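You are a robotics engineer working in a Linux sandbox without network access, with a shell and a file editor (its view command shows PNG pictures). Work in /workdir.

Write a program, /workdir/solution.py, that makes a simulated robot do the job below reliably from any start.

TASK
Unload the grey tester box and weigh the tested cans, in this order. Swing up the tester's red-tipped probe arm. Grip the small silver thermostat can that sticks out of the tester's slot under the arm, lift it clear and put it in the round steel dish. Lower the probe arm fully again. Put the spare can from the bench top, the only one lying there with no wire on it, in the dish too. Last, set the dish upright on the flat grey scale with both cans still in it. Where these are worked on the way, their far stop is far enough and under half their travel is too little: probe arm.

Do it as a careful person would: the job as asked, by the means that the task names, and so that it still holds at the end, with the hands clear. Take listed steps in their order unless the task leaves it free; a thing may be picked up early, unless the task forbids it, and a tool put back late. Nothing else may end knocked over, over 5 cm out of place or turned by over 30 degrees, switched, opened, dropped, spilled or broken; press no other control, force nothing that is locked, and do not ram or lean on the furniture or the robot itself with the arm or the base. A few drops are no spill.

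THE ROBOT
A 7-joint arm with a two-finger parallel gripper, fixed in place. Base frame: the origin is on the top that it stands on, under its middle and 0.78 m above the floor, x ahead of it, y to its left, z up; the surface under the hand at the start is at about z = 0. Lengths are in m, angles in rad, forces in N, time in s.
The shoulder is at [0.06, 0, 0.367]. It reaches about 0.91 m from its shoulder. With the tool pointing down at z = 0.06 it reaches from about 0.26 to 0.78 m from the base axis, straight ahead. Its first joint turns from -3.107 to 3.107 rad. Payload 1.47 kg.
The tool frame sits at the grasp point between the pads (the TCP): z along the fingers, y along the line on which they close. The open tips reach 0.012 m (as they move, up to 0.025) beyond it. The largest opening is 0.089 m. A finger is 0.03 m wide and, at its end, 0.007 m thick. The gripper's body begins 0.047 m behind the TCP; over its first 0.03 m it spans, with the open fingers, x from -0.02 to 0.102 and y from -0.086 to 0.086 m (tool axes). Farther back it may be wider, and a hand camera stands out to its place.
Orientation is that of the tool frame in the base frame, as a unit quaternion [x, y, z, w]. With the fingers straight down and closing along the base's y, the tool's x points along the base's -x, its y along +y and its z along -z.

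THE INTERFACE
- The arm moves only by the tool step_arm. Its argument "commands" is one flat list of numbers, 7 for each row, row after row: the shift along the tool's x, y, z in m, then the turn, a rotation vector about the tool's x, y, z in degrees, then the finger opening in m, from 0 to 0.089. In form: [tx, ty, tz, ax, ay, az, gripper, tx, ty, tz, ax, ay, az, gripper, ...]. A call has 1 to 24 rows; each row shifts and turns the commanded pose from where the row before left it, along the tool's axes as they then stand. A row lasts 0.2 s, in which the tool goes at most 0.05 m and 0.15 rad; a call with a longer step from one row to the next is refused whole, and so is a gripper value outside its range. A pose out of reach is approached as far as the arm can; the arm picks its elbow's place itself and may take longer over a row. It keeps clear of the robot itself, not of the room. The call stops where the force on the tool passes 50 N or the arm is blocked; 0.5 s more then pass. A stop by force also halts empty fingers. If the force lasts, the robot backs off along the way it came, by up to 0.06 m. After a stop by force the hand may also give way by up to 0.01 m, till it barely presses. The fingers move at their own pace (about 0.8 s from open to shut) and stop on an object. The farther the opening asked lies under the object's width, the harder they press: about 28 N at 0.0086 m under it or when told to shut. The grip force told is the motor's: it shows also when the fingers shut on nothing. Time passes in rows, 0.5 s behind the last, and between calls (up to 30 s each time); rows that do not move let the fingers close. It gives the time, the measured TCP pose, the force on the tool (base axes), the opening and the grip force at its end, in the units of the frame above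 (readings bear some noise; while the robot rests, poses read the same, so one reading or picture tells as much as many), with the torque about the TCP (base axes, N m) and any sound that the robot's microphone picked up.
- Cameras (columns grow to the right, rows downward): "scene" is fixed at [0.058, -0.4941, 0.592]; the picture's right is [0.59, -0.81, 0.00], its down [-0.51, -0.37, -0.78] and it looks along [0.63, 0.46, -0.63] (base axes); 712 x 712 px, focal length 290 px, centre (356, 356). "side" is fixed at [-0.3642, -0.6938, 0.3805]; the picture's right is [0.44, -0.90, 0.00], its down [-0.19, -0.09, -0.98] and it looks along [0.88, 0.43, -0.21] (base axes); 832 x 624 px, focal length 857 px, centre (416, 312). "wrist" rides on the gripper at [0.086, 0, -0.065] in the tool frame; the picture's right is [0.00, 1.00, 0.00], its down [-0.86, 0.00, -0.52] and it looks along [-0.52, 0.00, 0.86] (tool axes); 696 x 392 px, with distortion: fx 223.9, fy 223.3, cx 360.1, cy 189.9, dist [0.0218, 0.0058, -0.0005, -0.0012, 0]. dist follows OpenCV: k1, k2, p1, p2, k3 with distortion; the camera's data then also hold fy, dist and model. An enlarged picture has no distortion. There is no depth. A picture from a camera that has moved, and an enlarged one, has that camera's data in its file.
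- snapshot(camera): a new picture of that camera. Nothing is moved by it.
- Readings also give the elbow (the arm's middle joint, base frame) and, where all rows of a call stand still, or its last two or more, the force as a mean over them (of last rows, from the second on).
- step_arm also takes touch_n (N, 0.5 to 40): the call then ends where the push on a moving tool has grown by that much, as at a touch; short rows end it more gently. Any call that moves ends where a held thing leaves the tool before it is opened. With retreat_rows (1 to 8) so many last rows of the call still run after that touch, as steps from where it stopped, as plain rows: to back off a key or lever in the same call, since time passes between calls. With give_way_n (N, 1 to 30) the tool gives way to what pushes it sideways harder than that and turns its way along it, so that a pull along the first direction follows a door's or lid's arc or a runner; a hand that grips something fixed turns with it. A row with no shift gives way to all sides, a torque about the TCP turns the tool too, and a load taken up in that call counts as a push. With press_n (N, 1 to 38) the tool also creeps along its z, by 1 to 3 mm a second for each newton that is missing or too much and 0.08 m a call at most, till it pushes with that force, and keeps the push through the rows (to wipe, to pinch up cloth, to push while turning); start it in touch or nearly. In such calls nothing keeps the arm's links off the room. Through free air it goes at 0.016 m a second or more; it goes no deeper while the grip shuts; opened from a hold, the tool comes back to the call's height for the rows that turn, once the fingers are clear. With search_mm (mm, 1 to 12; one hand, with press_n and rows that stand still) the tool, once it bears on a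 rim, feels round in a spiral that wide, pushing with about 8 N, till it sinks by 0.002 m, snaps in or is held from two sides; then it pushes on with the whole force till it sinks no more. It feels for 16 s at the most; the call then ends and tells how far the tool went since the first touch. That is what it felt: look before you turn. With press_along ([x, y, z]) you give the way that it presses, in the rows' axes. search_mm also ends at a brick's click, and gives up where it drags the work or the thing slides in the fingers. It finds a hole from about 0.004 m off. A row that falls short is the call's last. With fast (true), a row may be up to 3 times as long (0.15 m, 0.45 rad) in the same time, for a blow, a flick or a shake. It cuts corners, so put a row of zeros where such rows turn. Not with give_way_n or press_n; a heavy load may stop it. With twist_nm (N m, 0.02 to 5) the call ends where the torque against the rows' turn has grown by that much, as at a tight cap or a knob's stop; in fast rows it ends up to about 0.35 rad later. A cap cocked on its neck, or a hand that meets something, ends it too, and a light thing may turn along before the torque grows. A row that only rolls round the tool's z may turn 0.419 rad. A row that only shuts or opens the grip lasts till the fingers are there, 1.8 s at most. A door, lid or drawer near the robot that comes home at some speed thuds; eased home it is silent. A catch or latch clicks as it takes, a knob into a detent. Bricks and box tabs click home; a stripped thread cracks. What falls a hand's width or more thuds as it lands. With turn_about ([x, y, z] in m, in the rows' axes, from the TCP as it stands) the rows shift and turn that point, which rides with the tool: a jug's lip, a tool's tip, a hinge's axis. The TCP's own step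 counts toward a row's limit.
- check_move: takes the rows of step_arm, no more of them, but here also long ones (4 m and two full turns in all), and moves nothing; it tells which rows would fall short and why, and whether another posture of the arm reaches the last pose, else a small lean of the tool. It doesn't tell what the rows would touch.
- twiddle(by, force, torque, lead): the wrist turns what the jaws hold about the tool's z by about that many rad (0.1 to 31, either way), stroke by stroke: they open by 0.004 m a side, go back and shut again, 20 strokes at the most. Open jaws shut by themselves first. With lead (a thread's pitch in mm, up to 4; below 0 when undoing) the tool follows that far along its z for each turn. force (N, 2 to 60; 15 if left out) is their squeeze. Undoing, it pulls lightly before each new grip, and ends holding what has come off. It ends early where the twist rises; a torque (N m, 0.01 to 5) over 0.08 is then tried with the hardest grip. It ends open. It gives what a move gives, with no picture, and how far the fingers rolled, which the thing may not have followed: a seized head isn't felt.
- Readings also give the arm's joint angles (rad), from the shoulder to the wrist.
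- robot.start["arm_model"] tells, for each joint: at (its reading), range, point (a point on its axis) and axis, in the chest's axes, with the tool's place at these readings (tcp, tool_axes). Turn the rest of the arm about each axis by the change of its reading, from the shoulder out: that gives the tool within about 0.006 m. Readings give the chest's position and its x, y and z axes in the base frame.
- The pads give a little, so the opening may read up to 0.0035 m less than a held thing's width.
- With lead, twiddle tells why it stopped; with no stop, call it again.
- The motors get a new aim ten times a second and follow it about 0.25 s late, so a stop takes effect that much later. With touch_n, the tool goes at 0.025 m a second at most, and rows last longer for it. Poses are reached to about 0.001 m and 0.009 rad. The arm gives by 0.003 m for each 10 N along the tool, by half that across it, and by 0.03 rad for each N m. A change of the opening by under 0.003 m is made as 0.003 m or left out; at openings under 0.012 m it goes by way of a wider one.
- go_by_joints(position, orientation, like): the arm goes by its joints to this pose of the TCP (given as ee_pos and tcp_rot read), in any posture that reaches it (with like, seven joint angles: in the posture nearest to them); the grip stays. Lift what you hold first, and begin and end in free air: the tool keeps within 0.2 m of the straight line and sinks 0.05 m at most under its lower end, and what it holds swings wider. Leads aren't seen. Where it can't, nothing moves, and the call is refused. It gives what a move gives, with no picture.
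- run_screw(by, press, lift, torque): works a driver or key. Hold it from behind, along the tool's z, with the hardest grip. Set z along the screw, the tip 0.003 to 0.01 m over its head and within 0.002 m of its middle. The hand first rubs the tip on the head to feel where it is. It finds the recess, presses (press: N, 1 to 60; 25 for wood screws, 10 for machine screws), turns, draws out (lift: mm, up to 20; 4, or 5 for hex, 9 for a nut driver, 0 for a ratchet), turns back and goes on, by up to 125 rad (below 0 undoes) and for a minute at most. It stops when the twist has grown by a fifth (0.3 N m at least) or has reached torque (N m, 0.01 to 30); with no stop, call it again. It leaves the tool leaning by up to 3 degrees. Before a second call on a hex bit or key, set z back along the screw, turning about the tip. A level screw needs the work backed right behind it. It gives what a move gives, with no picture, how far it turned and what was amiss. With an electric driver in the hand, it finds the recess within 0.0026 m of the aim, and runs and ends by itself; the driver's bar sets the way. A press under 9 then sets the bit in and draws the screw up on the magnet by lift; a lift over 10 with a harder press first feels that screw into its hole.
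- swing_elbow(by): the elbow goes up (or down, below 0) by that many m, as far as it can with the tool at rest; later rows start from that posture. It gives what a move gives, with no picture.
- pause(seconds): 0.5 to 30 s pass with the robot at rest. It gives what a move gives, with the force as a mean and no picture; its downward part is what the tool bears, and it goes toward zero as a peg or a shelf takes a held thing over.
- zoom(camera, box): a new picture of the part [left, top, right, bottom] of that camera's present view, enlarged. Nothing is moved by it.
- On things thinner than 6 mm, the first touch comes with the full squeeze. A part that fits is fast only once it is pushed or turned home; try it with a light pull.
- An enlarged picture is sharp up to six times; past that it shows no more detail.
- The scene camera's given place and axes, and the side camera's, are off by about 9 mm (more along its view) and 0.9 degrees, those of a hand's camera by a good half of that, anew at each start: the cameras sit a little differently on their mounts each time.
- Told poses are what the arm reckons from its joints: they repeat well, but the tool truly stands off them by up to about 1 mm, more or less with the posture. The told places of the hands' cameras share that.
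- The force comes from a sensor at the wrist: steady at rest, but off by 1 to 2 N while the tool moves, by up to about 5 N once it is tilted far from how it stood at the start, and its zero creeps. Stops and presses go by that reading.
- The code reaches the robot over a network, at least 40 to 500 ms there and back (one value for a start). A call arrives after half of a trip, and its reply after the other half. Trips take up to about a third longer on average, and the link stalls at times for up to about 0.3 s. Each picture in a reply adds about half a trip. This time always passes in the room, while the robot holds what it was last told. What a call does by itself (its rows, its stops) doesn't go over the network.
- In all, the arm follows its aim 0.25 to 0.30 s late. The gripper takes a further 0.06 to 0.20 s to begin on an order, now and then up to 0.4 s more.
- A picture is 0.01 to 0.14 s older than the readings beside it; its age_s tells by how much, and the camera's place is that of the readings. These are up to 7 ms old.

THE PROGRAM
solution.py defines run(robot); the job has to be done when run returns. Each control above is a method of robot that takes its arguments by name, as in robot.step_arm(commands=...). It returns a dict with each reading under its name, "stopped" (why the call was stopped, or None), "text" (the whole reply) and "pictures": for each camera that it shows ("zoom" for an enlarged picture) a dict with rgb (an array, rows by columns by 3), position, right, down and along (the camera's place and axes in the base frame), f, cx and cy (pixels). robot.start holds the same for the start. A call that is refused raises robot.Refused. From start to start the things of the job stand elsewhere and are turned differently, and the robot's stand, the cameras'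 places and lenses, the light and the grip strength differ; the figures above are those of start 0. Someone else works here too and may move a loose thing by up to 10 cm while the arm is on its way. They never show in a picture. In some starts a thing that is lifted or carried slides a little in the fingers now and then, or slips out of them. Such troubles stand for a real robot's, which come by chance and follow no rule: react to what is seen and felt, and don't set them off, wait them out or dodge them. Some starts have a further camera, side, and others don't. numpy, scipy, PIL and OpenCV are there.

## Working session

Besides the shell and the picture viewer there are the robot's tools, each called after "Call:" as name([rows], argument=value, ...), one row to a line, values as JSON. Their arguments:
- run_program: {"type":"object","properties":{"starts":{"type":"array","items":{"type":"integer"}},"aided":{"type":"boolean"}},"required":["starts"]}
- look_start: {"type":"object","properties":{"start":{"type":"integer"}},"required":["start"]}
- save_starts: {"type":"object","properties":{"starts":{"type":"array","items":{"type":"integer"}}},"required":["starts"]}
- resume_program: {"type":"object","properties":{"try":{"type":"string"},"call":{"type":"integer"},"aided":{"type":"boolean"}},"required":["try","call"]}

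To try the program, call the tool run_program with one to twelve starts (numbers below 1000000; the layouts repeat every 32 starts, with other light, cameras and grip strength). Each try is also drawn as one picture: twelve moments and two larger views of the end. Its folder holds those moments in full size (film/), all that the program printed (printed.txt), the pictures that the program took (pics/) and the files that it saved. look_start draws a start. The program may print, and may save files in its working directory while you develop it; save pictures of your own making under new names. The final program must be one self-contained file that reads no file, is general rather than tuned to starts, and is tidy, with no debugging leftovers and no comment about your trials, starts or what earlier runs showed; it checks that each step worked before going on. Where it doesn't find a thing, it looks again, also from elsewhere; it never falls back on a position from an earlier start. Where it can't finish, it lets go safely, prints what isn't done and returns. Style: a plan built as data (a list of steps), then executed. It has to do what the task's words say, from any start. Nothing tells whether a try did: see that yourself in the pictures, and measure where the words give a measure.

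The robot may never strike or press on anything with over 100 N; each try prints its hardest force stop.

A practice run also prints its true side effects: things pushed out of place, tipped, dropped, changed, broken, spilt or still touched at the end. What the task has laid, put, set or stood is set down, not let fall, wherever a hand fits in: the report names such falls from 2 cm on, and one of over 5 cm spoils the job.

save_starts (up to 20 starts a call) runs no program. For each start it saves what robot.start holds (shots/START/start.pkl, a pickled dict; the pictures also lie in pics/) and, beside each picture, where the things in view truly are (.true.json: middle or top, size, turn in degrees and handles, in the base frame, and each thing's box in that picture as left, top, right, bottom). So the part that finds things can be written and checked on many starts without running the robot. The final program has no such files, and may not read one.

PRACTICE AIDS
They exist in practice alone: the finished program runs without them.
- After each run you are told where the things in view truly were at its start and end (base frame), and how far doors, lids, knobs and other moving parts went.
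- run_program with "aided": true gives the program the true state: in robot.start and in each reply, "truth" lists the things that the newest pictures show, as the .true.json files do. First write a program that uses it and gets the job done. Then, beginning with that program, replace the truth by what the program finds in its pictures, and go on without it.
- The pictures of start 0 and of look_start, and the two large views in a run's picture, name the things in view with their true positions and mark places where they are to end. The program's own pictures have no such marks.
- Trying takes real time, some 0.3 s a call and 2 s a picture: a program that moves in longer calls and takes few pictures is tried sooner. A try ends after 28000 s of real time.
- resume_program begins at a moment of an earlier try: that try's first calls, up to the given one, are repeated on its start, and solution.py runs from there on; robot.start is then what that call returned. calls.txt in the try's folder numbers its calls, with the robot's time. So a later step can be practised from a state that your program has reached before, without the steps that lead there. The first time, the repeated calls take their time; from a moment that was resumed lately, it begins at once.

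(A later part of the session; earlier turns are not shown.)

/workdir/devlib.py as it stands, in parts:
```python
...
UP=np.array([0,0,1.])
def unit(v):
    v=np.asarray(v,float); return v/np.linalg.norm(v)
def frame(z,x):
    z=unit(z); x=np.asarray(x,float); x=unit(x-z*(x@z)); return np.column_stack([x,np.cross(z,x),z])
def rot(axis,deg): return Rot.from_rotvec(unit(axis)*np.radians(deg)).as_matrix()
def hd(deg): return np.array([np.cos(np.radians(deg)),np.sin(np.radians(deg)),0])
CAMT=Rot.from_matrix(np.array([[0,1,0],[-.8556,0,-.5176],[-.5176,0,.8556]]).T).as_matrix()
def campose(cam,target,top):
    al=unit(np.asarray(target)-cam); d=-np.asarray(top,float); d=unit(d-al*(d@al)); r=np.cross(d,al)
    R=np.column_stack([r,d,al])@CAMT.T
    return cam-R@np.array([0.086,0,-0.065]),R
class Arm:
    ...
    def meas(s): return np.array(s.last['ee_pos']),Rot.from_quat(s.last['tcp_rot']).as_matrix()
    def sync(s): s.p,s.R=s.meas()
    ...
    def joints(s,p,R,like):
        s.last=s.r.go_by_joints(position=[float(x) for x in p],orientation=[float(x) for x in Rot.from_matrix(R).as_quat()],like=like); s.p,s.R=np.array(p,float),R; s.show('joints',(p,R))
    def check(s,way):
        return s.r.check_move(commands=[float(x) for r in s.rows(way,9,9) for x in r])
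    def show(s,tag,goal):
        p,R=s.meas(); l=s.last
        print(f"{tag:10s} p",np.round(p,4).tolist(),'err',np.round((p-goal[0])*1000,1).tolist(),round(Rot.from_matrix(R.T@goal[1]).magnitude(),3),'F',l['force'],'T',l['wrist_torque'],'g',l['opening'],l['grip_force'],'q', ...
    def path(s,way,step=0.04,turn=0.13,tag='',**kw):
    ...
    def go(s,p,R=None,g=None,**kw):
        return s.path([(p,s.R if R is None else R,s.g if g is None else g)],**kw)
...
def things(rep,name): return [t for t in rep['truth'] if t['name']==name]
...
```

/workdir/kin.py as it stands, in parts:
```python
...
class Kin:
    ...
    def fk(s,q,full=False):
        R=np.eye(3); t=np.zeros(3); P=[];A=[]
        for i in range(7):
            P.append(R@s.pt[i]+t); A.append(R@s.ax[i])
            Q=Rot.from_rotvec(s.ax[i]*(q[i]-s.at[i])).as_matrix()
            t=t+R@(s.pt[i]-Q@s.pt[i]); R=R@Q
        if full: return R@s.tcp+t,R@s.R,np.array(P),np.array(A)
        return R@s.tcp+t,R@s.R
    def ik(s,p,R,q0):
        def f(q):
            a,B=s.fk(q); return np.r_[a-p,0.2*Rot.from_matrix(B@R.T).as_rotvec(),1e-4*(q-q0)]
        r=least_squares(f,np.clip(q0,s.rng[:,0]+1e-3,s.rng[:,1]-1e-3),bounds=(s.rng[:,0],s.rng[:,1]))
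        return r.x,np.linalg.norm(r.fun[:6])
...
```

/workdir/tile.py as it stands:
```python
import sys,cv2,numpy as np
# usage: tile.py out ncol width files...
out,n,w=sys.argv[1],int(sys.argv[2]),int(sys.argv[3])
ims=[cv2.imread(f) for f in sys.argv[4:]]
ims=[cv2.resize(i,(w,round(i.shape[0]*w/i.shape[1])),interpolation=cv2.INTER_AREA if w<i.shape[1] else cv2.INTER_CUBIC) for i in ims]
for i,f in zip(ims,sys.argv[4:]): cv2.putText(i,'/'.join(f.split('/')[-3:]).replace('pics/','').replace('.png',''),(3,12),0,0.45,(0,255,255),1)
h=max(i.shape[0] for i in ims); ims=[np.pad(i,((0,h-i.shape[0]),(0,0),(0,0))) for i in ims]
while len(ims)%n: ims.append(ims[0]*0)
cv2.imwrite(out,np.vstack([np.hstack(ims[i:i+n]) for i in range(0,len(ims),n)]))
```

Call:
run_program(starts=[8], aided=true)

```text
start 8: the program crashed; ended at 0 s after 1 calls; force stops 0; side effects: none; picture: runs/004_start8/film.png
truly, at the start (base frame, m): probe arm middle [0.775, 0.245, 0.081], turned to -3.0 degrees (shut -3.0, open 100.0); thermostat can middle [0.765, 0.255, 0.06], turned 0.0 degrees; steel parts dish middle [0.602, -0.041, 0.021], turned 175.0 degrees; thermostat can middle [0.695, 0.144, 0.009], turned 48.0 degrees; counting scale pan top [0.874, 0.053, 0.018], turned 0.0 degrees; sleeve middle [0.531, 0.247, 0.019], turned 17.0 degrees; thermostat middle [0.416, 0.259, 0.009], turned 91.0 degrees; sleeve middle [0.522, 0.268, 0.011], turned 113.0 degrees; sleeve middle [0.527, 0.285, 0.009], turned -29.0 degrees; sleeve middle [0.517, 0.237, 0.008], turned -77.0 degrees; sleeve middle [0.489, 0.247, 0.002], turned 62.0 degrees; sleeve middle [0.524, 0.273, 0.006], turned -89.0 degrees; sleeve middle [0.507, 0.254, 0.002], turned -111.0 degrees; thermostat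 middle [0.399, 0.327, 0.009], turned 82.0 degrees; sleeve middle [0.511, 0.223, 0.006], turned 104.0 degrees; sleeve middle [0.534, 0.293, 0.006], turned -92.0 degrees
truly, at the end (base frame, m): probe arm middle [0.775, 0.245, 0.081], turned to -3.0 degrees (shut -3.0, open 100.0); thermostat can middle [0.765, 0.255, 0.06], turned 0.0 degrees; steel parts dish middle [0.602, -0.041, 0.021], turned 175.0 degrees; thermostat can middle [0.695, 0.144, 0.009], turned 48.0 degrees; counting scale pan top [0.874, 0.053, 0.018], turned 0.0 degrees; sleeve middle [0.531, 0.247, 0.019], turned 17.0 degrees; thermostat middle [0.416, 0.259, 0.009], turned 91.0 degrees; sleeve middle [0.522, 0.268, 0.011], turned 113.0 degrees; sleeve middle [0.527, 0.285, 0.009], turned -29.0 degrees; sleeve middle [0.517, 0.237, 0.008], turned -77.0 degrees; sleeve middle [0.489, 0.247, 0.002], turned 62.0 degrees; sleeve middle [0.524, 0.273, 0.006], turned -89.0 degrees; sleeve middle [0.507, 0.254, 0.002], turned -111.0 degrees; thermostat middle [0.399, 0.327, 0.009], turned 82.0 degrees; sleeve middle [0.511, 0.223, 0.006], turned 104.0 degrees; sleeve middle [0.534, 0.293, 0.006], turned -92.0 degrees
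truly, parts that move: probe arm turns from -3 (shut) to 100 (open) degrees: -3 at the start, -3 to -3 on the way, -3 at the end
Traceback (most recent call last):
  File "solution.py", line 62, in run
    p,R=campose(np.array([0.5,0,0.5]),[0.5,0,0],[1,0,0]); a.joints(p,R,[0,-0.4,0,2.0,0,1.0,0])
                                                          ~~~~~~~~^^^^^^^^^^^^^^^^^^^^^^^^^^^^
  File "solution.py", line 32, in joints
    s.last=s.r.go_by_joints(position=[float(x) for x in p],orientation=[float(x) for x in Rot.from_matrix(R).as_quat()],like=like); s.p,s.R=np.array(p,float),R; s.show('joints',(p,R))
           ~~~~~~~~~~~~~~~~^^^^^^^^^^^^^^^^^^^^^^^^^^^^^^^^^^^^^^^^^^^^^^^^^^^^^^^^^^^^^^^^^^^^^^^^^^^^^^^^^^^^^^^^^^^^^^^^^^^^^^^
Refused: it found no way there; nothing moved
```

```bash
cd /workdir; python3 -c "
from kin import *
np.set_printoptions(precision=3,suppress=True,linewidth=150)
st=pickle.load(open('shots/8/start.pkl','rb')); k=Kin(st)
for cam in ([0.5,0,0.5],[0.6,0,0.45],[0.45,0,0.4]):
  p,R=campose(np.array(cam),[cam[0],0,0],[1,0,0]); print(p,R)
  q,e=k.ik(p,R,np.array([0,-0.4,0,2.0,0,1.0,0])); print(q,e)
  q0=np.array(st['joint angles'])
  for t in np.linspace(0,1,6): print(k.fk(q0+(q-q0)*t)[0], k.fk(q0+(q-q0)*t,True)[2][3])
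"
```

```text
[ 0.46 -0.    0.4 ] [[ 0.856  0.     0.518]
 [ 0.    -1.     0.   ]
 [ 0.518  0.    -0.856]]
[-0.    -0.663 -0.     2.623 -0.     0.637 -0.   ] 6.78674495866891e-08
[0.46  0.271 0.314] [0.119 0.036 0.656]
[0.477 0.215 0.337] [0.083 0.016 0.663]
[0.485 0.157 0.358] [0.043 0.002 0.664]
[0.484 0.101 0.375] [ 0.002 -0.005  0.659]
[0.475 0.048 0.389] [-0.04  -0.006  0.647]
[0.46 0.   0.4 ] [-0.079  0.     0.63 ]
[ 0.56 -0.    0.35] [[ 0.856  0.     0.518]
 [ 0.    -1.     0.   ]
 [ 0.518  0.    -0.856]]
[ 0.    -0.223 -0.     2.434  0.     0.386 -0.   ] 7.172758888425126e-08
[0.46  0.271 0.314] [0.119 0.036 0.656]
[0.496 0.225 0.317] [0.107 0.025 0.66 ]
[0.524 0.173 0.323] [0.094 0.015 0.662]
[0.545 0.118 0.33 ] [0.079 0.007 0.664]
[0.557 0.059 0.339] [0.063 0.002 0.665]
[0.56 0.   0.35] [0.046 0.    0.664]
[ 0.41 -0.    0.3 ] [[ 0.856  0.     0.518]
 [ 0.    -1.     0.   ]
 [ 0.518  0.    -0.856]]
[-0.    -0.756 -0.     2.973 -0.     0.38  -0.   ] 1.0194275448429537e-07
[0.46  0.271 0.314] [0.119 0.036 0.656]
[0.468 0.209 0.32 ] [0.077 0.015 0.664]
[0.466 0.148 0.322] [ 0.032 -0.     0.663]
[0.454 0.091 0.32 ] [-0.014 -0.008  0.655]
[0.435 0.041 0.312] [-0.06  -0.008  0.639]
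[0.41 0.   0.3 ] [-0.103  0.     0.616]
```

```bash
cd /workdir; cp body.py body_full.py; cat > body.py <<'E'
def run(robot):
    a=Arm(robot)
    for cam,like in [([0.5,0,0.5],[0,-0.66,0,2.62,0,0.64,0]),([0.5,0,0.5],None),([0.6,0,0.45],[0,-0.22,0,2.43,0,0.39,0]),([0.5,0,0.5],[0,-0.66,0,2.62,0,0.64,0])]:
        p,R=campose(np.array(cam),[cam[0],0,0],[1,0,0])
        print(a.check([(p,R,0.089)])['text'])
        try: a.joints(p,R,like)
        except robot.Refused as e: print(cam,like,e)
    print(a.check([(np.array([0.9,0,0.1]),R,0.04),(np.array([0.2,0,0.03]),R,0.04),(np.array([0.15,0,0.03]),frame(-UP,[1,0,0]),0.04),(np.array([0.5,0,0.1]),R,0.04)]))
    for x in (0.5,0.45,0.4,0.35,0.3):
        p,R=campose(np.array([x,0,0.5]),[x,0,0],[1,0,0]); print(x,a.check([(p,R,0.089)])['text'])
E
cat devlib.py body.py > solution.py
```

```text
(no output)
```

Call:
run_program(starts=[8])

```text
start 8: the program ran to its end; ended at 8 s after 14 calls; force stops 0; side effects: none; picture: runs/005_start8/film.png
truly, at the start (base frame, m): probe arm middle [0.775, 0.245, 0.081], turned to -3.0 degrees (shut -3.0, open 100.0); thermostat can middle [0.765, 0.255, 0.06], turned 0.0 degrees; steel parts dish middle [0.602, -0.041, 0.021], turned 175.0 degrees; thermostat can middle [0.695, 0.144, 0.009], turned 48.0 degrees; counting scale pan top [0.874, 0.053, 0.018], turned 0.0 degrees; sleeve middle [0.531, 0.247, 0.019], turned 17.0 degrees; thermostat middle [0.416, 0.259, 0.009], turned 91.0 degrees; sleeve middle [0.522, 0.268, 0.011], turned 113.0 degrees; sleeve middle [0.527, 0.285, 0.009], turned -29.0 degrees; sleeve middle [0.517, 0.237, 0.008], turned -77.0 degrees; sleeve middle [0.489, 0.247, 0.002], turned 62.0 degrees; sleeve middle [0.524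, 0.273, 0.006], turned -89.0 degrees; sleeve middle [0.507, 0.254, 0.002], turned -111.0 degrees; thermostat middle [0.399, 0.327, 0.009], turned 82.0 degrees; sleeve middle [0.511, 0.223, 0.006], turned 104.0 degrees; sleeve middle [0.534, 0.293, 0.006], turned -92.0 degrees
truly, at the end (base frame, m): probe arm middle [0.775, 0.245, 0.081], turned to -3.0 degrees (shut -3.0, open 100.0); thermostat can middle [0.765, 0.255, 0.06], turned 0.0 degrees; steel parts dish middle [0.602, -0.041, 0.021], turned 175.0 degrees; thermostat can middle [0.695, 0.144, 0.009], turned 48.0 degrees; counting scale pan top [0.874, 0.053, 0.018], turned 0.0 degrees; thermostat middle [0.409, 0.185, 0.009], turned 92.0 degrees
truly, parts that move: probe arm turns from -3 (shut) to 100 (open) degrees: -3 at the start, -3 to -3 on the way, -3 at the end
every row is in reach
joints     p [0.4596, -0.0002, 0.3997] err [-0.5, -0.2, -0.2] 0.005 F [-0.2, 0.4, 0.4] T [-0.05, 0.01, -0.03] g 0.0887 0.0 q [0.0, -0.7, -0.0, 2.6, 0.0, 0.6, -0.0] t 3.7 
every row is in reach
joints     p [0.4598, 0.0, 0.3997] err [-0.3, 0.0, -0.2] 0.005 F [-0.2, 0.6, 0.0] T [-0.08, -0.02, -0.05] g 0.0887 0.2 q [0.0, -0.7, -0.0, 2.6, 0.0, 0.6, -0.0] t 4.6 
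every row is in reach
joints     p [0.5606, 0.0004, 0.3495] err [0.5, 0.4, -0.4] 0.004 F [0.1, 0.3, 0.3] T [-0.04, 0.03, -0.03] g 0.0887 0.0 q [0.0, -0.2, -0.0, 2.4, 0.0, 0.4, -0.0] t 5.9 
every row is in reach
joints     p [0.4596, -0.0003, 0.4] err [-0.5, -0.3, 0.1] 0.008 F [0.1, 0.0, 0.1] T [-0.01, 0.02, -0.01] g 0.0887 0.1 q [0.0, -0.7, -0.0, 2.6, 0.0, 0.6, -0.0] t 7.2 
{'stopped': None, 'text': 'would fall short: row 1, 2, 3, 4 (row 1: the arm is stretched; short by 0.006 m and 0.0 rad; another posture of the arm reaches the last pose)', 'would fall short': 'row 1, 2, 3, 4 (row 1: the arm is stretched; short by 0.006 m and 0.0 rad; another posture of the arm reaches the last pose)', 'pictures': {}}
0.5 every row is in reach
0.45 every row is in reach
0.4 every row is in reach
0.35 every row is in reach
0.3 every row is in reach
```

```bash
cd /workdir; cat runs/005*/printed.txt
```

```text
every row is in reach
joints     p [0.4596, -0.0002, 0.3997] err [-0.5, -0.2, -0.2] 0.005 F [-0.2, 0.4, 0.4] T [-0.05, 0.01, -0.03] g 0.0887 0.0 q [0.0, -0.7, -0.0, 2.6, 0.0, 0.6, -0.0] t 3.7 
every row is in reach
joints     p [0.4598, 0.0, 0.3997] err [-0.3, 0.0, -0.2] 0.005 F [-0.2, 0.6, 0.0] T [-0.08, -0.02, -0.05] g 0.0887 0.2 q [0.0, -0.7, -0.0, 2.6, 0.0, 0.6, -0.0] t 4.6 
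every row is in reach
joints     p [0.5606, 0.0004, 0.3495] err [0.5, 0.4, -0.4] 0.004 F [0.1, 0.3, 0.3] T [-0.04, 0.03, -0.03] g 0.0887 0.0 q [0.0, -0.2, -0.0, 2.4, 0.0, 0.4, -0.0] t 5.9 
every row is in reach
joints     p [0.4596, -0.0003, 0.4] err [-0.5, -0.3, 0.1] 0.008 F [0.1, 0.0, 0.1] T [-0.01, 0.02, -0.01] g 0.0887 0.1 q [0.0, -0.7, -0.0, 2.6, 0.0, 0.6, -0.0] t 7.2 
{'stopped': None, 'text': 'would fall short: row 1, 2, 3, 4 (row 1: the arm is stretched; short by 0.006 m and 0.0 rad; another posture of the arm reaches the last pose)', 'would fall short': 'row 1, 2, 3, 4 (row 1: the arm is stretched; short by 0.006 m and 0.0 rad; another posture of the arm reaches the last pose)', 'pictures': {}}
0.5 every row is in reach
0.45 every row is in reach
0.4 every row is in reach
0.35 every row is in reach
0.3 every row is in reach
```

```bash
cd /workdir
sed -i 's/\[0,-0.4,0,2.0,0,1.0,0\]/[0,-0.66,0,2.62,0,0.64,0]/' body_full.py; cat devlib.py body_full.py > solution.py
```

```text
(no output)
```

Call:
run_program(starts=[8], aided=true)

```text
start 8: the program ran to its end; ended at 103 s after 71 calls; force stops 0; side effects: none; picture: runs/006_start8/film.png
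truly, at the start (base frame, m): probe arm middle [0.775, 0.245, 0.081], turned to -3.0 degrees (shut -3.0, open 100.0); thermostat can middle [0.765, 0.255, 0.06], turned 0.0 degrees; steel parts dish middle [0.602, -0.041, 0.021], turned 175.0 degrees; thermostat can middle [0.695, 0.144, 0.009], turned 48.0 degrees; counting scale pan top [0.874, 0.053, 0.018], turned 0.0 degrees; sleeve middle [0.531, 0.247, 0.019], turned 17.0 degrees; thermostat middle [0.416, 0.259, 0.009], turned 91.0 degrees; sleeve middle [0.522, 0.268, 0.011], turned 113.0 degrees; sleeve middle [0.527, 0.285, 0.009], turned -29.0 degrees; sleeve middle [0.517, 0.237, 0.008], turned -77.0 degrees; sleeve middle [0.489, 0.247, 0.002], turned 62.0 degrees; sleeve middle [0.524, 0.273, 0.006], turned -89.0 degrees; sleeve middle [0.507, 0.254, 0.002], turned -111.0 degrees; thermostat middle [0.399, 0.327, 0.009], turned 82.0 degrees; sleeve middle [0.511, 0.223, 0.006], turned 104.0 degrees; sleeve middle [0.534, 0.293, 0.006], turned -92.0 degrees
truly, at the end (base frame, m): probe arm middle [0.775, 0.245, 0.081], turned to -3.0 degrees (shut -3.0, open 100.0); thermostat can middle [0.923, 0.065, 0.041], turned -78.0 degrees; steel parts dish middle [0.87, 0.053, 0.039], turned -178.0 degrees; thermostat can middle [0.891, 0.064, 0.041], turned 37.0 degrees; counting scale pan top [0.874, 0.053, 0.018], turned 0.0 degrees; counting scale middle [0.874, 0.035, 0.009], turned 0.0 degrees; test key middle [0.835, 0.23, 0.055], slid to -0.0 (shut 0.0, open 0.004); tester power switch middle [0.88, 0.22, 0.058], slid to 0.0 (shut 0.0, open 0.018); counting scale tare button middle [0.929, -0.051, 0.019], slid to -0.0 (shut 0.0, open 0.002); marker pen middle [0.954, 0.23, 0.009], turned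 90.0 degrees; sleeve middle [0.571, 0.262, 0.005], turned -92.0 degrees; sleeve middle [0.563, 0.264, 0.007], turned 37.0 degrees; sleeve middle [0.531, 0.247, 0.019], turned 17.0 degrees; sleeve middle [0.511, 0.223, 0.006], turned 104.0 degrees; sleeve middle [0.517, 0.237, 0.008], turned -77.0 degrees; sleeve middle [0.551, 0.293, 0.005], turned -94.0 degrees
truly, parts that move: probe arm turns from -3 (shut) to 100 (open) degrees: -3 at the start, -3 to 100 on the way, -3 at the end; test key slides from 0 (shut) to 4 (open) mm: -0 at the start, -0 to -0 on the way, -0 at the end; tester power switch slides from 0 (shut) to 18 (open) mm: 0 at the start, 0 to 0 on the way, 0 at the end; second second small parts cabinet drawer slides from 0 (shut) to 125 (open) mm: 0 at the start, 0 to 0 on the way, 0 at the end; third second small parts cabinet drawer slides from 0 (shut) to 125 (open) mm: 0 at the start, 0 to 0 on the way, 0 at the end; top second small parts cabinet drawer slides from 0 (shut) to 125 (open) mm: 0 at the start, 0 to 0 on the way, 0 at the end; second left small parts cabinet drawer slides from 0 (shut) to 125 (open) mm: 0 at the start, 0 to 0 on the way, 0 at the end; second third small parts cabinet drawer slides from 0 (shut) to 125 (open) mm: 0 at the start, 0 to 0 on the way, 0 at the end
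1 
over dish  p [0.5876, -0.03, 0.1089] err [-1.0, -1.0, -0.1] 0.009 F [0.0, 0.0, -0.3] T [0.0, 0.0, 0.01] g 0.0088 28.1 q [-0.8, 0.7, 0.8, 2.0, -0.7, 0.8, -0.4] t 77.0 
low        p [0.5881, -0.0302, 0.0441] err [-0.5, -1.2, 0.1] 0.006 F [0.0, 0.1, 0.3] T [-0.02, 0.0, 0.01] g 0.0088 28.3 q [-0.7, 0.8, 0.6, 1.9, -0.8, 0.7, -0.4] t 78.0 
STOP stopped in row 3: the force on the tool changed by as much as was asked; the commanded pose now lies on the row's line, as far along as the tool got
down       p [0.5877, -0.03, 0.0421] err [-0.9, -1.0, 19.1] 0.009 F [-0.3, 0.3, 0.5] T [-0.04, -0.01, 0.01] g 0.0088 27.7 q [-0.7, 0.8, 0.6, 1.9, -0.8, 0.7, -0.4] t 79.2 
grip       p [0.5877, -0.03, 0.042] err [0.0, 0.0, -0.1] 0.0 F [-0.2, 0.2, 0.2] T [-0.03, -0.03, 0.01] g 0.022 0.1 q [-0.7, 0.8, 0.6, 1.9, -0.8, 0.7, -0.4] t 80.4 
up         p [0.5871, -0.0302, 0.1414] err [-0.6, -0.2, -0.7] 0.003 F [0.1, -0.2, 0.7] T [0.03, 0.0, 0.0] g 0.022 0.1 q [-0.8, 0.6, 0.8, 2.0, -0.6, 0.8, -0.5] t 81.6 
over rim   p [0.5089, -0.0347, 0.1219] err [0.2, -0.1, -0.3] 0.002 F [-0.1, 0.2, 0.4] T [-0.03, 0.0, 0.0] g 0.0301 0.1 q [-0.3, 0.3, 0.1, 2.5, -0.2, 0.1, 1.7] t 86.4 
at rim     p [0.5295, -0.0359, 0.0446] err [0.1, 0.2, -0.3] 0.003 F [-0.2, 0.0, 0.4] T [0.0, -0.01, 0.01] g 0.0301 0.1 q [-0.1, 0.6, -0.0, 2.4, -0.3, -0.1, 1.8] t 90.4 
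grip       p [0.5306, -0.0361, 0.0469] err [1.2, -0.0, 2.0] 0.02 F [-1.2, -0.3, 3.9] T [-0.04, -0.51, -0.02] g 0.0065 28.2 q [-0.1, 0.6, -0.0, 2.4, -0.3, -0.1, 1.8] t 91.8 
lift       p [0.5283, -0.036, 0.0937] err [-1.1, 0.1, -1.2] 0.003 F [0.3, 0.3, -2.6] T [-0.03, 0.28, -0.01] g 0.0059 28.0 q [-0.2, 0.4, 0.1, 2.4, -0.3, 0.0, 1.8] t 94.2 
over pan   p [0.7997, 0.0485, 0.0913] err [-1.7, -0.1, -1.6] 0.004 F [-0.3, 0.1, -2.9] T [-0.04, 0.18, 0.0] g 0.0059 27.8 q [-0.0, 1.1, 0.2, 1.1, -0.2, 0.7, 1.7] t 98.0 
STOP stopped in row 7: the force on the tool changed by as much as was asked; the commanded pose now lies on the row's line, as far along as the tool got
down       p [0.7994, 0.0485, 0.0778] err [-2.0, -0.1, 24.9] 0.005 F [-0.2, 0.0, -2.5] T [-0.04, 0.22, -0.02] g 0.0059 27.9 q [-0.0, 1.1, 0.2, 1.1, -0.2, 0.6, 1.7] t 99.9 
grip       p [0.8007, 0.0486, 0.0794] err [1.3, 0.1, 1.6] 0.003 F [-0.3, 0.3, 0.1] T [-0.05, -0.05, -0.02] g 0.0248 0.0 q [-0.0, 1.1, 0.2, 1.1, -0.2, 0.7, 1.7] t 102.0 
off        p [0.78, 0.0474, 0.1559] err [1.3, 0.2, 0.8] 0.0 F [0.8, -0.1, 0.2] T [0.01, 0.12, 0.0] g 0.0248 0.1 q [-0.1, 0.9, 0.2, 1.3, -0.2, 0.7, 1.7] t 103.1
```

```bash
cd /workdir; cat runs/006*/printed.txt | cut -c1-260 | sed 's/, /,/g'; python3 tile.py v/a.jpg 4 490 runs/006*/pics/*zoom.png
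```

```text
joints     p [0.4603,-0.0004,0.3994] err [0.2,-0.4,-0.5] 0.005 F [0.0,0.2,0.1] T [-0.04,0.01,-0.02] g 0.0887 0.0 q [-0.0,-0.7,0.0,2.6,0.0,0.6,-0.0] t 3.6 
{'stopped': None,'text': 'would fall short: row 3 (row 3: the arm is stretched; short by 0.183 m and 0.0 rad; no clear posture reaches the last pose from here)','would fall short': 'row 3 (row 3: the arm is stretched; short by 0.183 m and 0.0 rad; no clear p
over knob  p [0.7566,0.19,0.1664] err [0.0,-0.1,1.3] 0.003 F [-0.2,-0.2,-0.2] T [0.04,-0.03,-0.01] g 0.04 0.1 q [0.1,0.9,0.2,1.4,0.3,0.7,1.6] t 7.9 
at knob    p [0.7724,0.2153,0.1023] err [0.1,-0.3,0.5] 0.004 F [-0.6,-0.2,0.0] T [0.03,-0.08,-0.03] g 0.04 0.1 q [0.1,1.1,0.2,1.2,0.3,0.6,1.6] t 9.6 
grip       p [0.772,0.2153,0.1022] err [-0.3,-0.3,0.4] 0.009 F [-2.9,-0.4,0.4] T [0.08,0.19,0.02] g 0.0212 28.0 q [0.1,1.1,0.2,1.2,0.3,0.6,1.6] t 11.6 
swing 18   p [0.7719,0.2236,0.1276] err [-0.4,-0.9,-1.3] 0.02 F [-0.7,-2.6,-2.7] T [-0.23,0.56,0.01] g 0.0203 28.1 q [0.1,1.0,0.2,1.2,0.3,0.7,1.6] t 13.5 
swing 38   p [0.7721,0.2419,0.1512] err [-0.2,-0.5,0.0] 0.012 F [-1.4,-1.3,-2.0] T [-0.17,0.66,-0.27] g 0.0193 27.7 q [0.2,1.0,0.1,1.2,0.3,0.7,1.7] t 15.7 
swing 59   p [0.7715,0.2646,0.167] err [-0.8,-2.4,1.3] 0.008 F [-4.2,-2.9,-0.5] T [-0.3,0.59,-0.29] g 0.018 25.8 q [0.2,1.0,0.1,1.1,0.3,0.7,1.7] t 17.4 
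swing 79   p [0.771,0.2939,0.1748] err [-1.3,-1.2,4.2] 0.025 F [-10.8,-5.6,2.6] T [-0.49,0.03,0.26] g 0.018 25.7 q [0.3,1.0,0.1,1.1,0.3,0.7,1.7] t 19.2 
swing 100  p [0.7713,0.319,0.1681] err [-1.0,-4.1,2.8] 0.03 F [-9.6,-8.6,1.2] T [-0.45,0.07,0.61] g 0.0193 27.3 q [0.3,1.1,0.1,1.0,0.2,0.8,1.8] t 21.0 
grip       p [0.7711,0.3186,0.1683] err [-1.2,-4.5,3.0] 0.054 F [-0.1,-0.1,0.1] T [0.01,-0.02,-0.01] g 0.0353 0.1 q [0.3,1.1,0.1,1.0,0.2,0.7,1.7] t 23.1 ["out of reach,approached as far as the arm can: row 1 (row 1: the arm can't take that pose 
off        p [0.7592,0.3003,0.2198] err [1.6,3.6,-2.7] 0.001 F [0.3,0.3,-0.2] T [-0.03,0.03,-0.01] g 0.0353 0.1 q [0.3,0.9,0.1,1.1,0.3,0.8,1.7] t 24.3 
[100.0]
back       p [0.6984,0.2609,0.2194] err [0.8,4.2,-3.1] 0.005 F [0.0,-0.1,0.2] T [0.01,0.01,0.01] g 0.0353 0.0 q [0.2,0.6,0.2,1.6,0.3,0.6,1.6] t 25.4 
over can   p [0.7167,0.2598,0.1413] err [1.9,4.8,-2.6] 0.006 F [0.2,0.2,0.1] T [-0.03,0.03,-0.01] g 0.0252 0.0 q [0.5,0.8,-0.1,1.6,-0.5,0.3,0.9] t 28.8 
STOP stopped in row 7: the force on the tool changed by as much as was asked; the commanded pose now lies on the row's line,as far along as the tool got
at can     p [0.7519,0.2597,0.0807] err [2.3,4.7,-2.5] 0.007 F [-0.1,-0.1,0.6] T [0.01,0.01,0.01] g 0.0252 0.0 q [0.4,1.0,-0.1,1.4,-0.5,0.3,0.8] t 32.7 
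grip       p [0.7521,0.2551,0.0808] err [0.2,-4.6,0.1] 0.009 F [-1.2,-4.1,1.3] T [-0.15,0.01,0.02] g 0.0092 27.8 q [0.4,1.0,-0.1,1.4,-0.5,0.3,0.8] t 33.9 
lift       p [0.7528,0.2613,0.1024] err [0.9,1.6,1.7] 0.009 F [-1.2,1.6,2.5] T [-0.18,0.0,-0.09] g 0.0092 27.8 q [0.4,1.0,-0.1,1.4,-0.5,0.3,0.8] t 35.8 
lift       p [0.7011,0.2598,0.1307] err [-0.8,0.1,0.0] 0.005 F [0.0,0.3,-0.2] T [-0.04,-0.02,-0.02] g 0.0092 27.3 q [0.5,0.8,-0.1,1.7,-0.5,0.2,0.9] t 36.9 
over dish  p [0.589,-0.0581,0.1132] err [-0.6,0.9,1.0] 0.006 F [-0.1,0.0,-0.4] T [0.0,-0.03,0.01] g 0.0088 28.5 q [-0.1,0.5,-0.2,2.3,-0.8,-0.3,0.6] t 40.1 
low        p [0.5889,-0.0587,0.0478] err [-0.7,0.3,0.6] 0.006 F [0.1,0.2,0.1] T [-0.03,0.03,0.0] g 0.0088 28.2 q [0.1,0.8,-0.4,2.3,-0.7,-0.5,0.6] t 41.3 
STOP stopped in row 4: the force on the tool changed by as much as was asked; the commanded pose now lies on the row's line,as far along as the tool got
down       p [0.5889,-0.0584,0.0436] err [-0.7,0.6,17.4] 0.004 F [-0.4,0.0,0.6] T [0.0,-0.02,0.0] g 0.0088 27.5 q [0.1,0.8,-0.4,2.3,-0.7,-0.5,0.6] t 42.6 
grip       p [0.5888,-0.0595,0.0437] err [-0.1,-1.1,0.1] 0.003 F [-0.2,0.3,0.0] T [-0.04,-0.02,-0.02] g 0.022 0.2 q [0.1,0.8,-0.4,2.3,-0.7,-0.5,0.6] t 44.6 
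up         p [0.5884,-0.0582,0.1438] err [-0.5,0.2,0.2] 0.004 F [-0.4,0.3,-0.1] T [-0.03,-0.05,-0.02] g 0.022 0.1 q [-0.3,0.4,0.0,2.3,-1.0,-0.2,0.7] t 45.8 
via        p [0.6772,0.247,0.2272] err [0.6,-0.6,-1.4] 0.006 F [-0.8,0.1,-0.1] T [-0.01,-0.09,-0.03] g 0.022 0.1 q [-0.1,0.6,0.5,1.7,-0.0,0.5,1.9] t 49.3 
over knob  p [0.7579,0.2967,0.2269] err [1.3,-0.9,-1.7] 0.007 F [0.4,0.5,0.0] T [-0.07,0.06,0.01] g 0.04 0.1 q [0.1,0.9,0.4,1.1,-0.1,0.8,2.0] t 50.7 
at knob    p [0.7737,0.3216,0.1639] err [1.4,-1.5,-1.4] 0.005 F [-0.1,0.1,0.1] T [-0.01,-0.01,-0.01] g 0.04 0.1 q [0.2,1.1,0.4,0.9,-0.1,0.8,2.0] t 52.2 
grip       p [0.7728,0.3217,0.1631] err [0.5,-1.4,-2.2] 0.009 F [-2.4,0.0,-0.1] T [-0.07,0.06,0.29] g 0.0196 27.8 q [0.2,1.1,0.4,0.9,-0.1,0.8,1.9] t 53.4 
swing 79   p [0.7729,0.2962,0.1668] err [0.6,1.1,-3.8] 0.021 F [3.1,5.5,-4.1] T [0.42,0.25,-0.19] g 0.0187 28.3 q [0.1,1.1,0.4,1.0,-0.1,0.7,1.9] t 55.3 
swing 59   p [0.7735,0.2758,0.163] err [1.2,8.8,-2.7] 0.038 F [8.6,13.5,-5.9] T [0.95,0.0,-0.41] g 0.0173 24.1 q [0.0,1.1,0.5,1.1,-0.1,0.7,1.9] t 57.1 
swing 38   p [0.7727,0.2486,0.1488] err [0.4,6.2,-2.4] 0.03 F [8.2,10.7,-5.0] T [0.53,0.55,-0.21] g 0.0193 27.8 q [-0.0,1.1,0.5,1.1,-0.1,0.7,1.8] t 58.9 
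swing 18   p [0.7724,0.2321,0.1297] err [0.1,7.6,0.8] 0.027 F [2.5,9.9,0.4] T [0.47,0.33,-0.34] g 0.0203 28.0 q [-0.0,1.1,0.5,1.2,-0.1,0.6,1.8] t 60.7 
swing -3   p [0.7719,0.2222,0.1049] err [-0.4,6.6,3.1] 0.023 F [-2.4,8.2,4.1] T [0.37,0.37,-0.22] g 0.0212 28.1 q [-0.0,1.1,0.4,1.2,-0.1,0.6,1.8] t 62.5 
grip       p [0.7719,0.2222,0.1049] err [-0.4,6.6,3.1] 0.019 F [-0.2,0.6,-0.1] T [-0.07,-0.02,-0.03] g 0.0353 0.0 q [-0.0,1.1,0.4,1.2,-0.1,0.6,1.8] t 64.2 
off        p [0.7591,0.1922,0.1546] err [0.3,-1.5,-1.4] 0.007 F [0.0,0.0,0.1] T [-0.01,0.0,0.0] g 0.0353 0.1 q [-0.1,1.0,0.5,1.3,-0.0,0.6,1.8] t 65.3 
[-3.0]
over spare p [0.6958,0.142,0.1682] err [0.8,-2.0,-0.8] 0.006 F [-0.2,0.2,-0.2] T [-0.02,-0.03,0.0] g 0.0304 0.1 q [-0.3,0.9,0.7,1.3,-0.7,1.1,-0.3] t 70.0 
           p [0.695,0.1427,0.0477] err [0.0,-1.3,-1.3] 0.007 F [-0.3,0.1,-0.2] T [-0.01,-0.03,0.01] g 0.0304 0.0 q [-0.2,1.2,0.7,1.3,-0.8,1.0,-0.2] t 71.4 
at spare   p [0.694,0.1424,0.0278] err [-1.0,-1.6,-1.2] 0.007 F [0.0,0.6,0.1] T [-0.08,0.01,0.01] g 0.0304 0.1 q [-0.2,1.2,0.6,1.3,-0.8,0.9,-0.2] t 72.8 
grip       p [0.6942,0.1423,0.028] err [-0.8,-1.7,-1.0] 0.007 F [0.1,0.7,0.5] T [-0.1,0.0,0.01] g 0.0092 27.6 q [-0.2,1.2,0.6,1.3,-0.8,0.9,-0.2] t 74.0 
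lift       p [0.695,0.1426,0.1085] err [0.0,-1.4,-0.5] 0.007 F [-0.2,-0.1,0.5] T [0.01,-0.04,0.0] g 0.0092 27.9 q [-0.2,1.0,0.7,1.3,-0.7,1.0,-0.3] t 75.1 
over dish  p [0.5876,-0.03,0.1089] err [-1.0,-1.0,-0.1] 0.009 F [0.0,0.0,-0.3] T [0.0,0.0,0.01] g 0.0088 28.1 q [-0.8,0.7,0.8,2.0,-0.7,0.8,-0.4] t 77.0 
low        p [0.5881,-0.0302,0.0441] err [-0.5,-1.2,0.1] 0.006 F [0.0,0.1,0.3] T [-0.02,0.0,0.01] g 0.0088 28.3 q [-0.7,0.8,0.6,1.9,-0.8,0.7,-0.4] t 78.0 
STOP stopped in row 3: the force on the tool changed by as much as was asked; the commanded pose now lies on the row's line,as far along as the tool got
down       p [0.5877,-0.03,0.0421] err [-0.9,-1.0,19.1] 0.009 F [-0.3,0.3,0.5] T [-0.04,-0.01,0.01] g 0.0088 27.7 q [-0.7,0.8,0.6,1.9,-0.8,0.7,-0.4] t 79.2 
grip       p [0.5877,-0.03,0.042] err [0.0,0.0,-0.1] 0.0 F [-0.2,0.2,0.2] T [-0.03,-0.03,0.01] g 0.022 0.1 q [-0.7,0.8,0.6,1.9,-0.8,0.7,-0.4] t 80.4 
up         p [0.5871,-0.0302,0.1414] err [-0.6,-0.2,-0.7] 0.003 F [0.1,-0.2,0.7] T [0.03,0.0,0.0] g 0.022 0.1 q [-0.8,0.6,0.8,2.0,-0.6,0.8,-0.5] t 81.6 
over rim   p [0.5089,-0.0347,0.1219] err [0.2,-0.1,-0.3] 0.002 F [-0.1,0.2,0.4] T [-0.03,0.0,0.0] g 0.0301 0.1 q [-0.3,0.3,0.1,2.5,-0.2,0.1,1.7] t 86.4 
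at rim     p [0.5295,-0.0359,0.0446] err [0.1,0.2,-0.3] 0.003 F [-0.2,0.0,0.4] T [0.0,-0.01,0.01] g 0.0301 0.1 q [-0.1,0.6,-0.0,2.4,-0.3,-0.1,1.8] t 90.4 
grip       p [0.5306,-0.0361,0.0469] err [1.2,-0.0,2.0] 0.02 F [-1.2,-0.3,3.9] T [-0.04,-0.51,-0.02] g 0.0065 28.2 q [-0.1,0.6,-0.0,2.4,-0.3,-0.1,1.8] t 91.8 
lift       p [0.5283,-0.036,0.0937] err [-1.1,0.1,-1.2] 0.003 F [0.3,0.3,-2.6] T [-0.03,0.28,-0.01] g 0.0059 28.0 q [-0.2,0.4,0.1,2.4,-0.3,0.0,1.8] t 94.2 
over pan   p [0.7997,0.0485,0.0913] err [-1.7,-0.1,-1.6] 0.004 F [-0.3,0.1,-2.9] T [-0.04,0.18,0.0] g 0.0059 27.8 q [-0.0,1.1,0.2,1.1,-0.2,0.7,1.7] t 98.0 
STOP stopped in row 7: the force on the tool changed by as much as was asked; the commanded pose now lies on the row's line,as far along as the tool got
down       p [0.7994,0.0485,0.0778] err [-2.0,-0.1,24.9] 0.005 F [-0.2,0.0,-2.5] T [-0.04,0.22,-0.02] g 0.0059 27.9 q [-0.0,1.1,0.2,1.1,-0.2,0.6,1.7] t 99.9 
grip       p [0.8007,0.0486,0.0794] err [1.3,0.1,1.6] 0.003 F [-0.3,0.3,0.1] T [-0.05,-0.05,-0.02] g 0.0248 0.0 q [-0.0,1.1,0.2,1.1,-0.2,0.7,1.7] t 102.0 
off        p [0.78,0.0474,0.1559] err [1.3,0.2,0.8] 0.0 F [0.8,-0.1,0.2] T [0.01,0.12,0.0] g 0.0248 0.1 q [-0.1,0.9,0.2,1.3,-0.2,0.7,1.7] t 103.1 
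```

View /workdir/v/a.jpg

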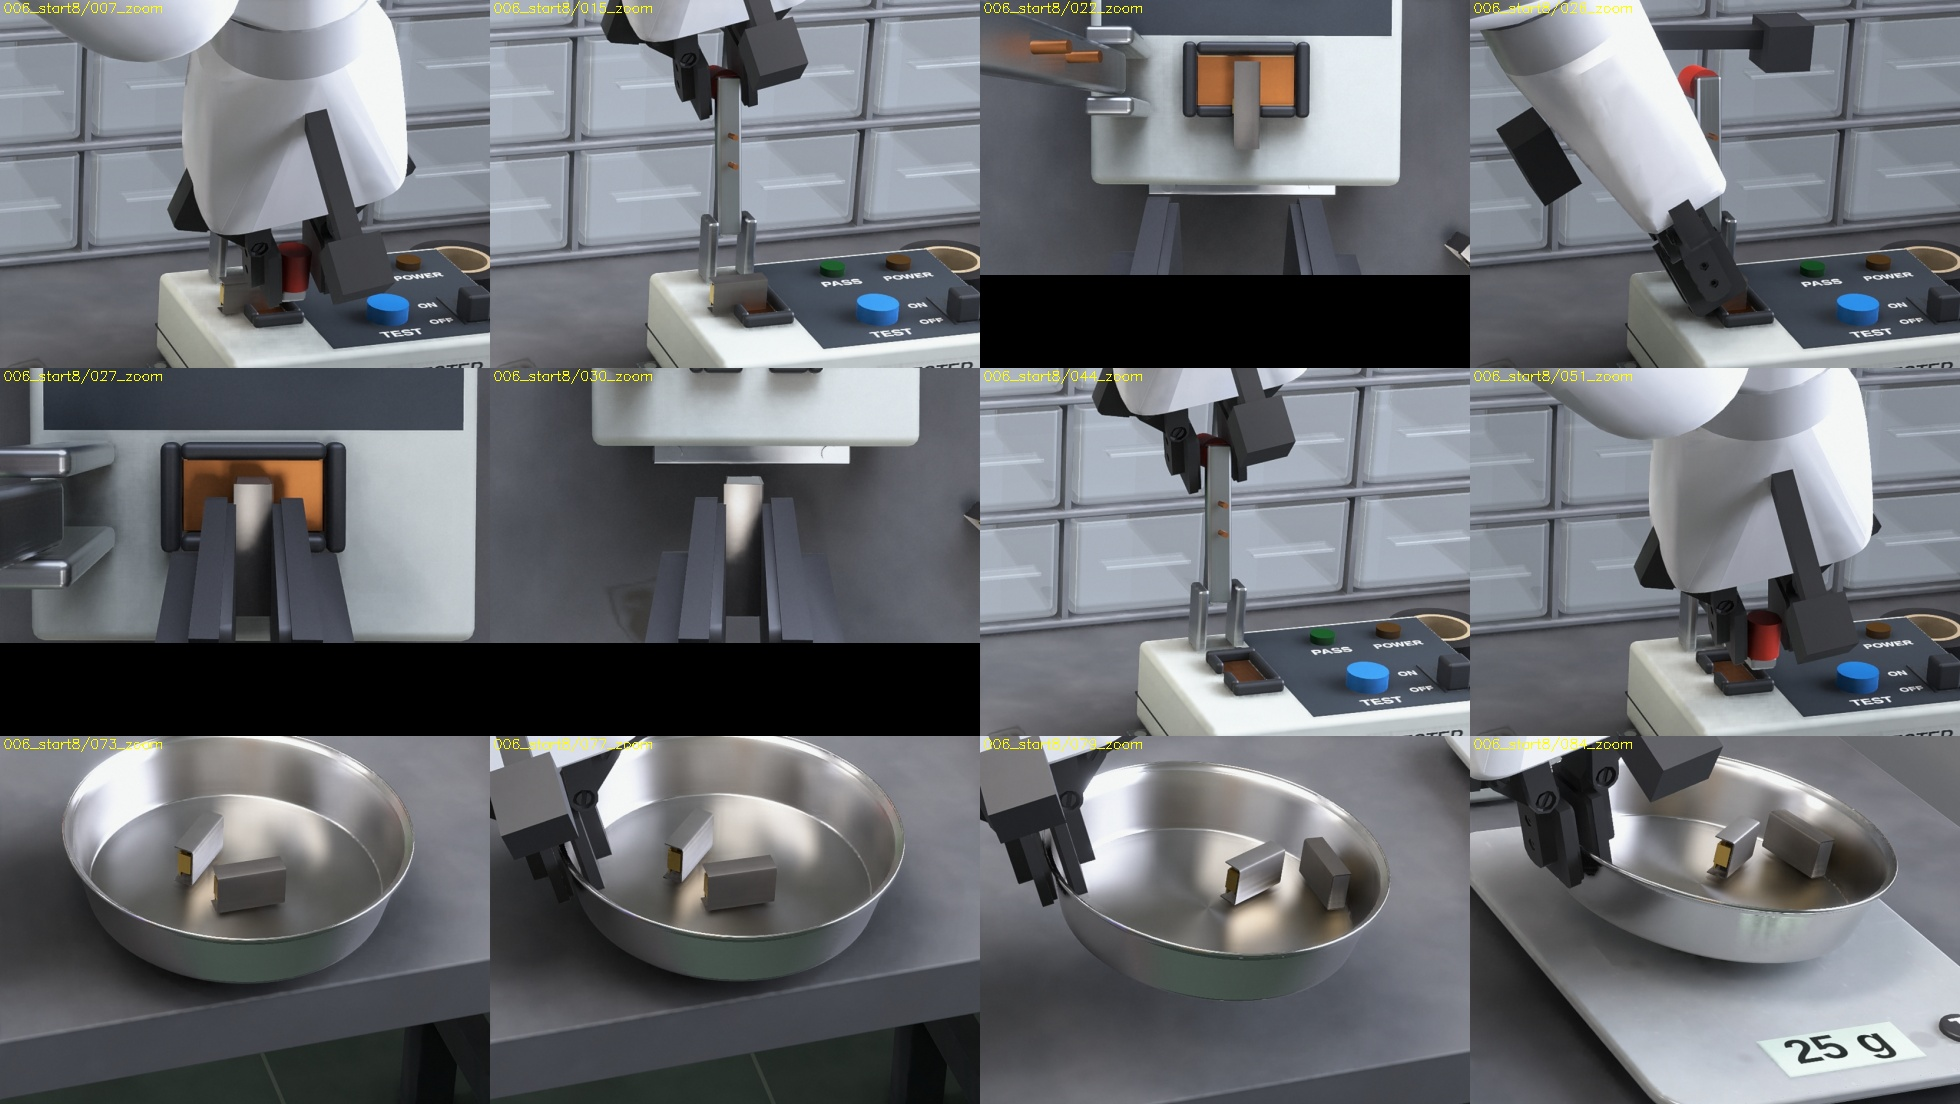

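```bash
cd /workdir
cat > body.py <<'E'
from scipy.optimize import least_squares
class Kin:
    def __init__(s,start):
        m=start['arm_model']; s.at=np.array(m['at']); s.rng=np.array(m['range']); s.pt=np.array(m['point'])+start['chest position']; s.ax=np.array([unit(a) for a in m['axis']])
        s.tcp=np.array(m['tcp'])+start['chest position']; s.R=Rot.from_matrix(np.array(m['tool_axes']).T).as_matrix()
    def fk(s,q):
        R=np.eye(3); t=np.zeros(3)
        for i in range(7):
            Q=Rot.from_rotvec(s.ax[i]*(q[i]-s.at[i])).as_matrix()
            t=t+R@(s.pt[i]-Q@s.pt[i]); R=R@Q
        return R@s.tcp+t,R@s.R
    def ik(s,p,R):
        q0=np.array([np.arctan2(p[1],p[0]),0,0,2,0,0.8,0])
        def f(q):
            a,B=s.fk(q); return np.r_[a-p,0.2*Rot.from_matrix(B@R.T).as_rotvec(),1e-3*(q-q0)]
        return least_squares(f,q0,bounds=(s.rng[:,0],s.rng[:,1])).x
def run(robot):
    a=Arm(robot); st=robot.start; kin=Kin(st); log=[]; truth={}
    def note(r):
        for t in r.get('truth',[]): truth[(t['name'],tuple(t.get('centre',t.get('top'))))]=t
    note(st)
    GZ=np.array([-np.sin(0.22),0,np.cos(0.22)])
    def pose(cam,target,side):
        R=frame(target-cam,side)@frame(GZ,[1,0,0]).T
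        return cam-R@np.array([0.086,0,-0.065]),R
    def shoot(tag,target,span):
        p,R=a.meas(); c=(R@CAMT).T@(target-p-R@np.array([0.086,0,-0.065]))
        x,y=360+224*c[0]/c[2],190+224*c[1]/c[2]; h=min(205,span/2*224/c[2])
        r=robot.zoom(camera='wrist',box=[int(x-h),int(max(0,y-h*0.56)),int(x+h),int(max(0,y-h*0.56)+h*1.12)]); note(r)
        z=dict(r['pictures']['zoom']); z['tag']=tag; z['tool']=(p,R); z['target']=target; log.append(z)
    def look(tag,target,h,span,off=(0,0,0)):
        target=np.asarray(target,float); cam=target+off; r=np.hypot(*cam[:2]); cam=cam*np.clip(r,0.42,0.80)/r; cam[2]=h
        p,R=pose(cam,target,cam*[1,1,0]); a.go(p,R,0.089,tag=tag); shoot(tag,target,span)
    r=np.hypot(*a.p[:2]); up=a.p*max(r,0.4)/r; up[2]=0.5
    a.go(up,tag='rise'); a.sync()
    p,R=pose(np.array([0.6,0,0.62]),np.array([0.6,0,0]),[1,0,0]); a.joints(p,R,[float(x) for x in kin.ik(p,R)])
    for az in (0,-25,25): look('survey',0.6*hd(az),0.62,2)
    pa=things(st,'probe arm')[0]; piv=np.array(pa['pivot']); u=-unit(pa['axis']); w=np.cross(UP,u)
    c=piv+0.025*u-0.06*w-0.005*UP
    look('scan',c*[1,1,0]-0.15*w-0.1*u,0.42,2)
    for roll,d in ((0,0.27),(-70,0.15),(0,0.15),(70,0.15)):
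        out=unit(c*[1,1,0]); R=frame(-UP*np.cos(0.45)+out*np.sin(0.45),out)@rot(UP,roll)
        a.go(c-d*R[:,2]-0.03*R[:,0],R,tag='calib'); shoot('calib',c,0.26)
    base=-piv@u
    for uu in np.arange(0.1,base+0.15,-0.18): look('scan',piv*[1,1,0]+uu*u-0.25*w,0.42,2)
    cans=sorted(things(st,'thermostat can'),key=lambda t:-t['centre'][2]); dish=np.array(things(st,'steel parts dish')[0]['centre'])
    pan=np.array(things(st,'counting scale pan')[0]['top'])
    wired=sorted([t for (n,_),t in truth.items() if n=='thermostat'],key=lambda t:np.array(t['centre'])@w)
    for tag,t,h,span in [('wired',np.array(wired[0]['centre']),0.3,0.2),('spare',np.array(cans[1]['centre']),0.26,0.2),('dish',dish,0.3,0.36),('scale',pan,0.36,0.6)]:
        for s in (-1,1): look(tag,t,h,span,0.04*s*unit(np.cross(UP,t)))
    import cv2
    for z in log: z['png']=cv2.imencode('.png',z.pop('rgb'))[1]
    pickle.dump({'views':log,'truth':list(truth.values())},open('data.pkl','wb'))
E
sed -i 's/^        print(f"{tag:10s} p"/        if QUIET and np.linalg.norm(p-goal[0])<0.003 and "out of" not in l["text"]: return\n&/; s/^UP=/QUIET=True\nUP=/' devlib.py; cat devlib.py body.py > solution.py; cp body.py body_collect.py
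```

```text
(no output)
```

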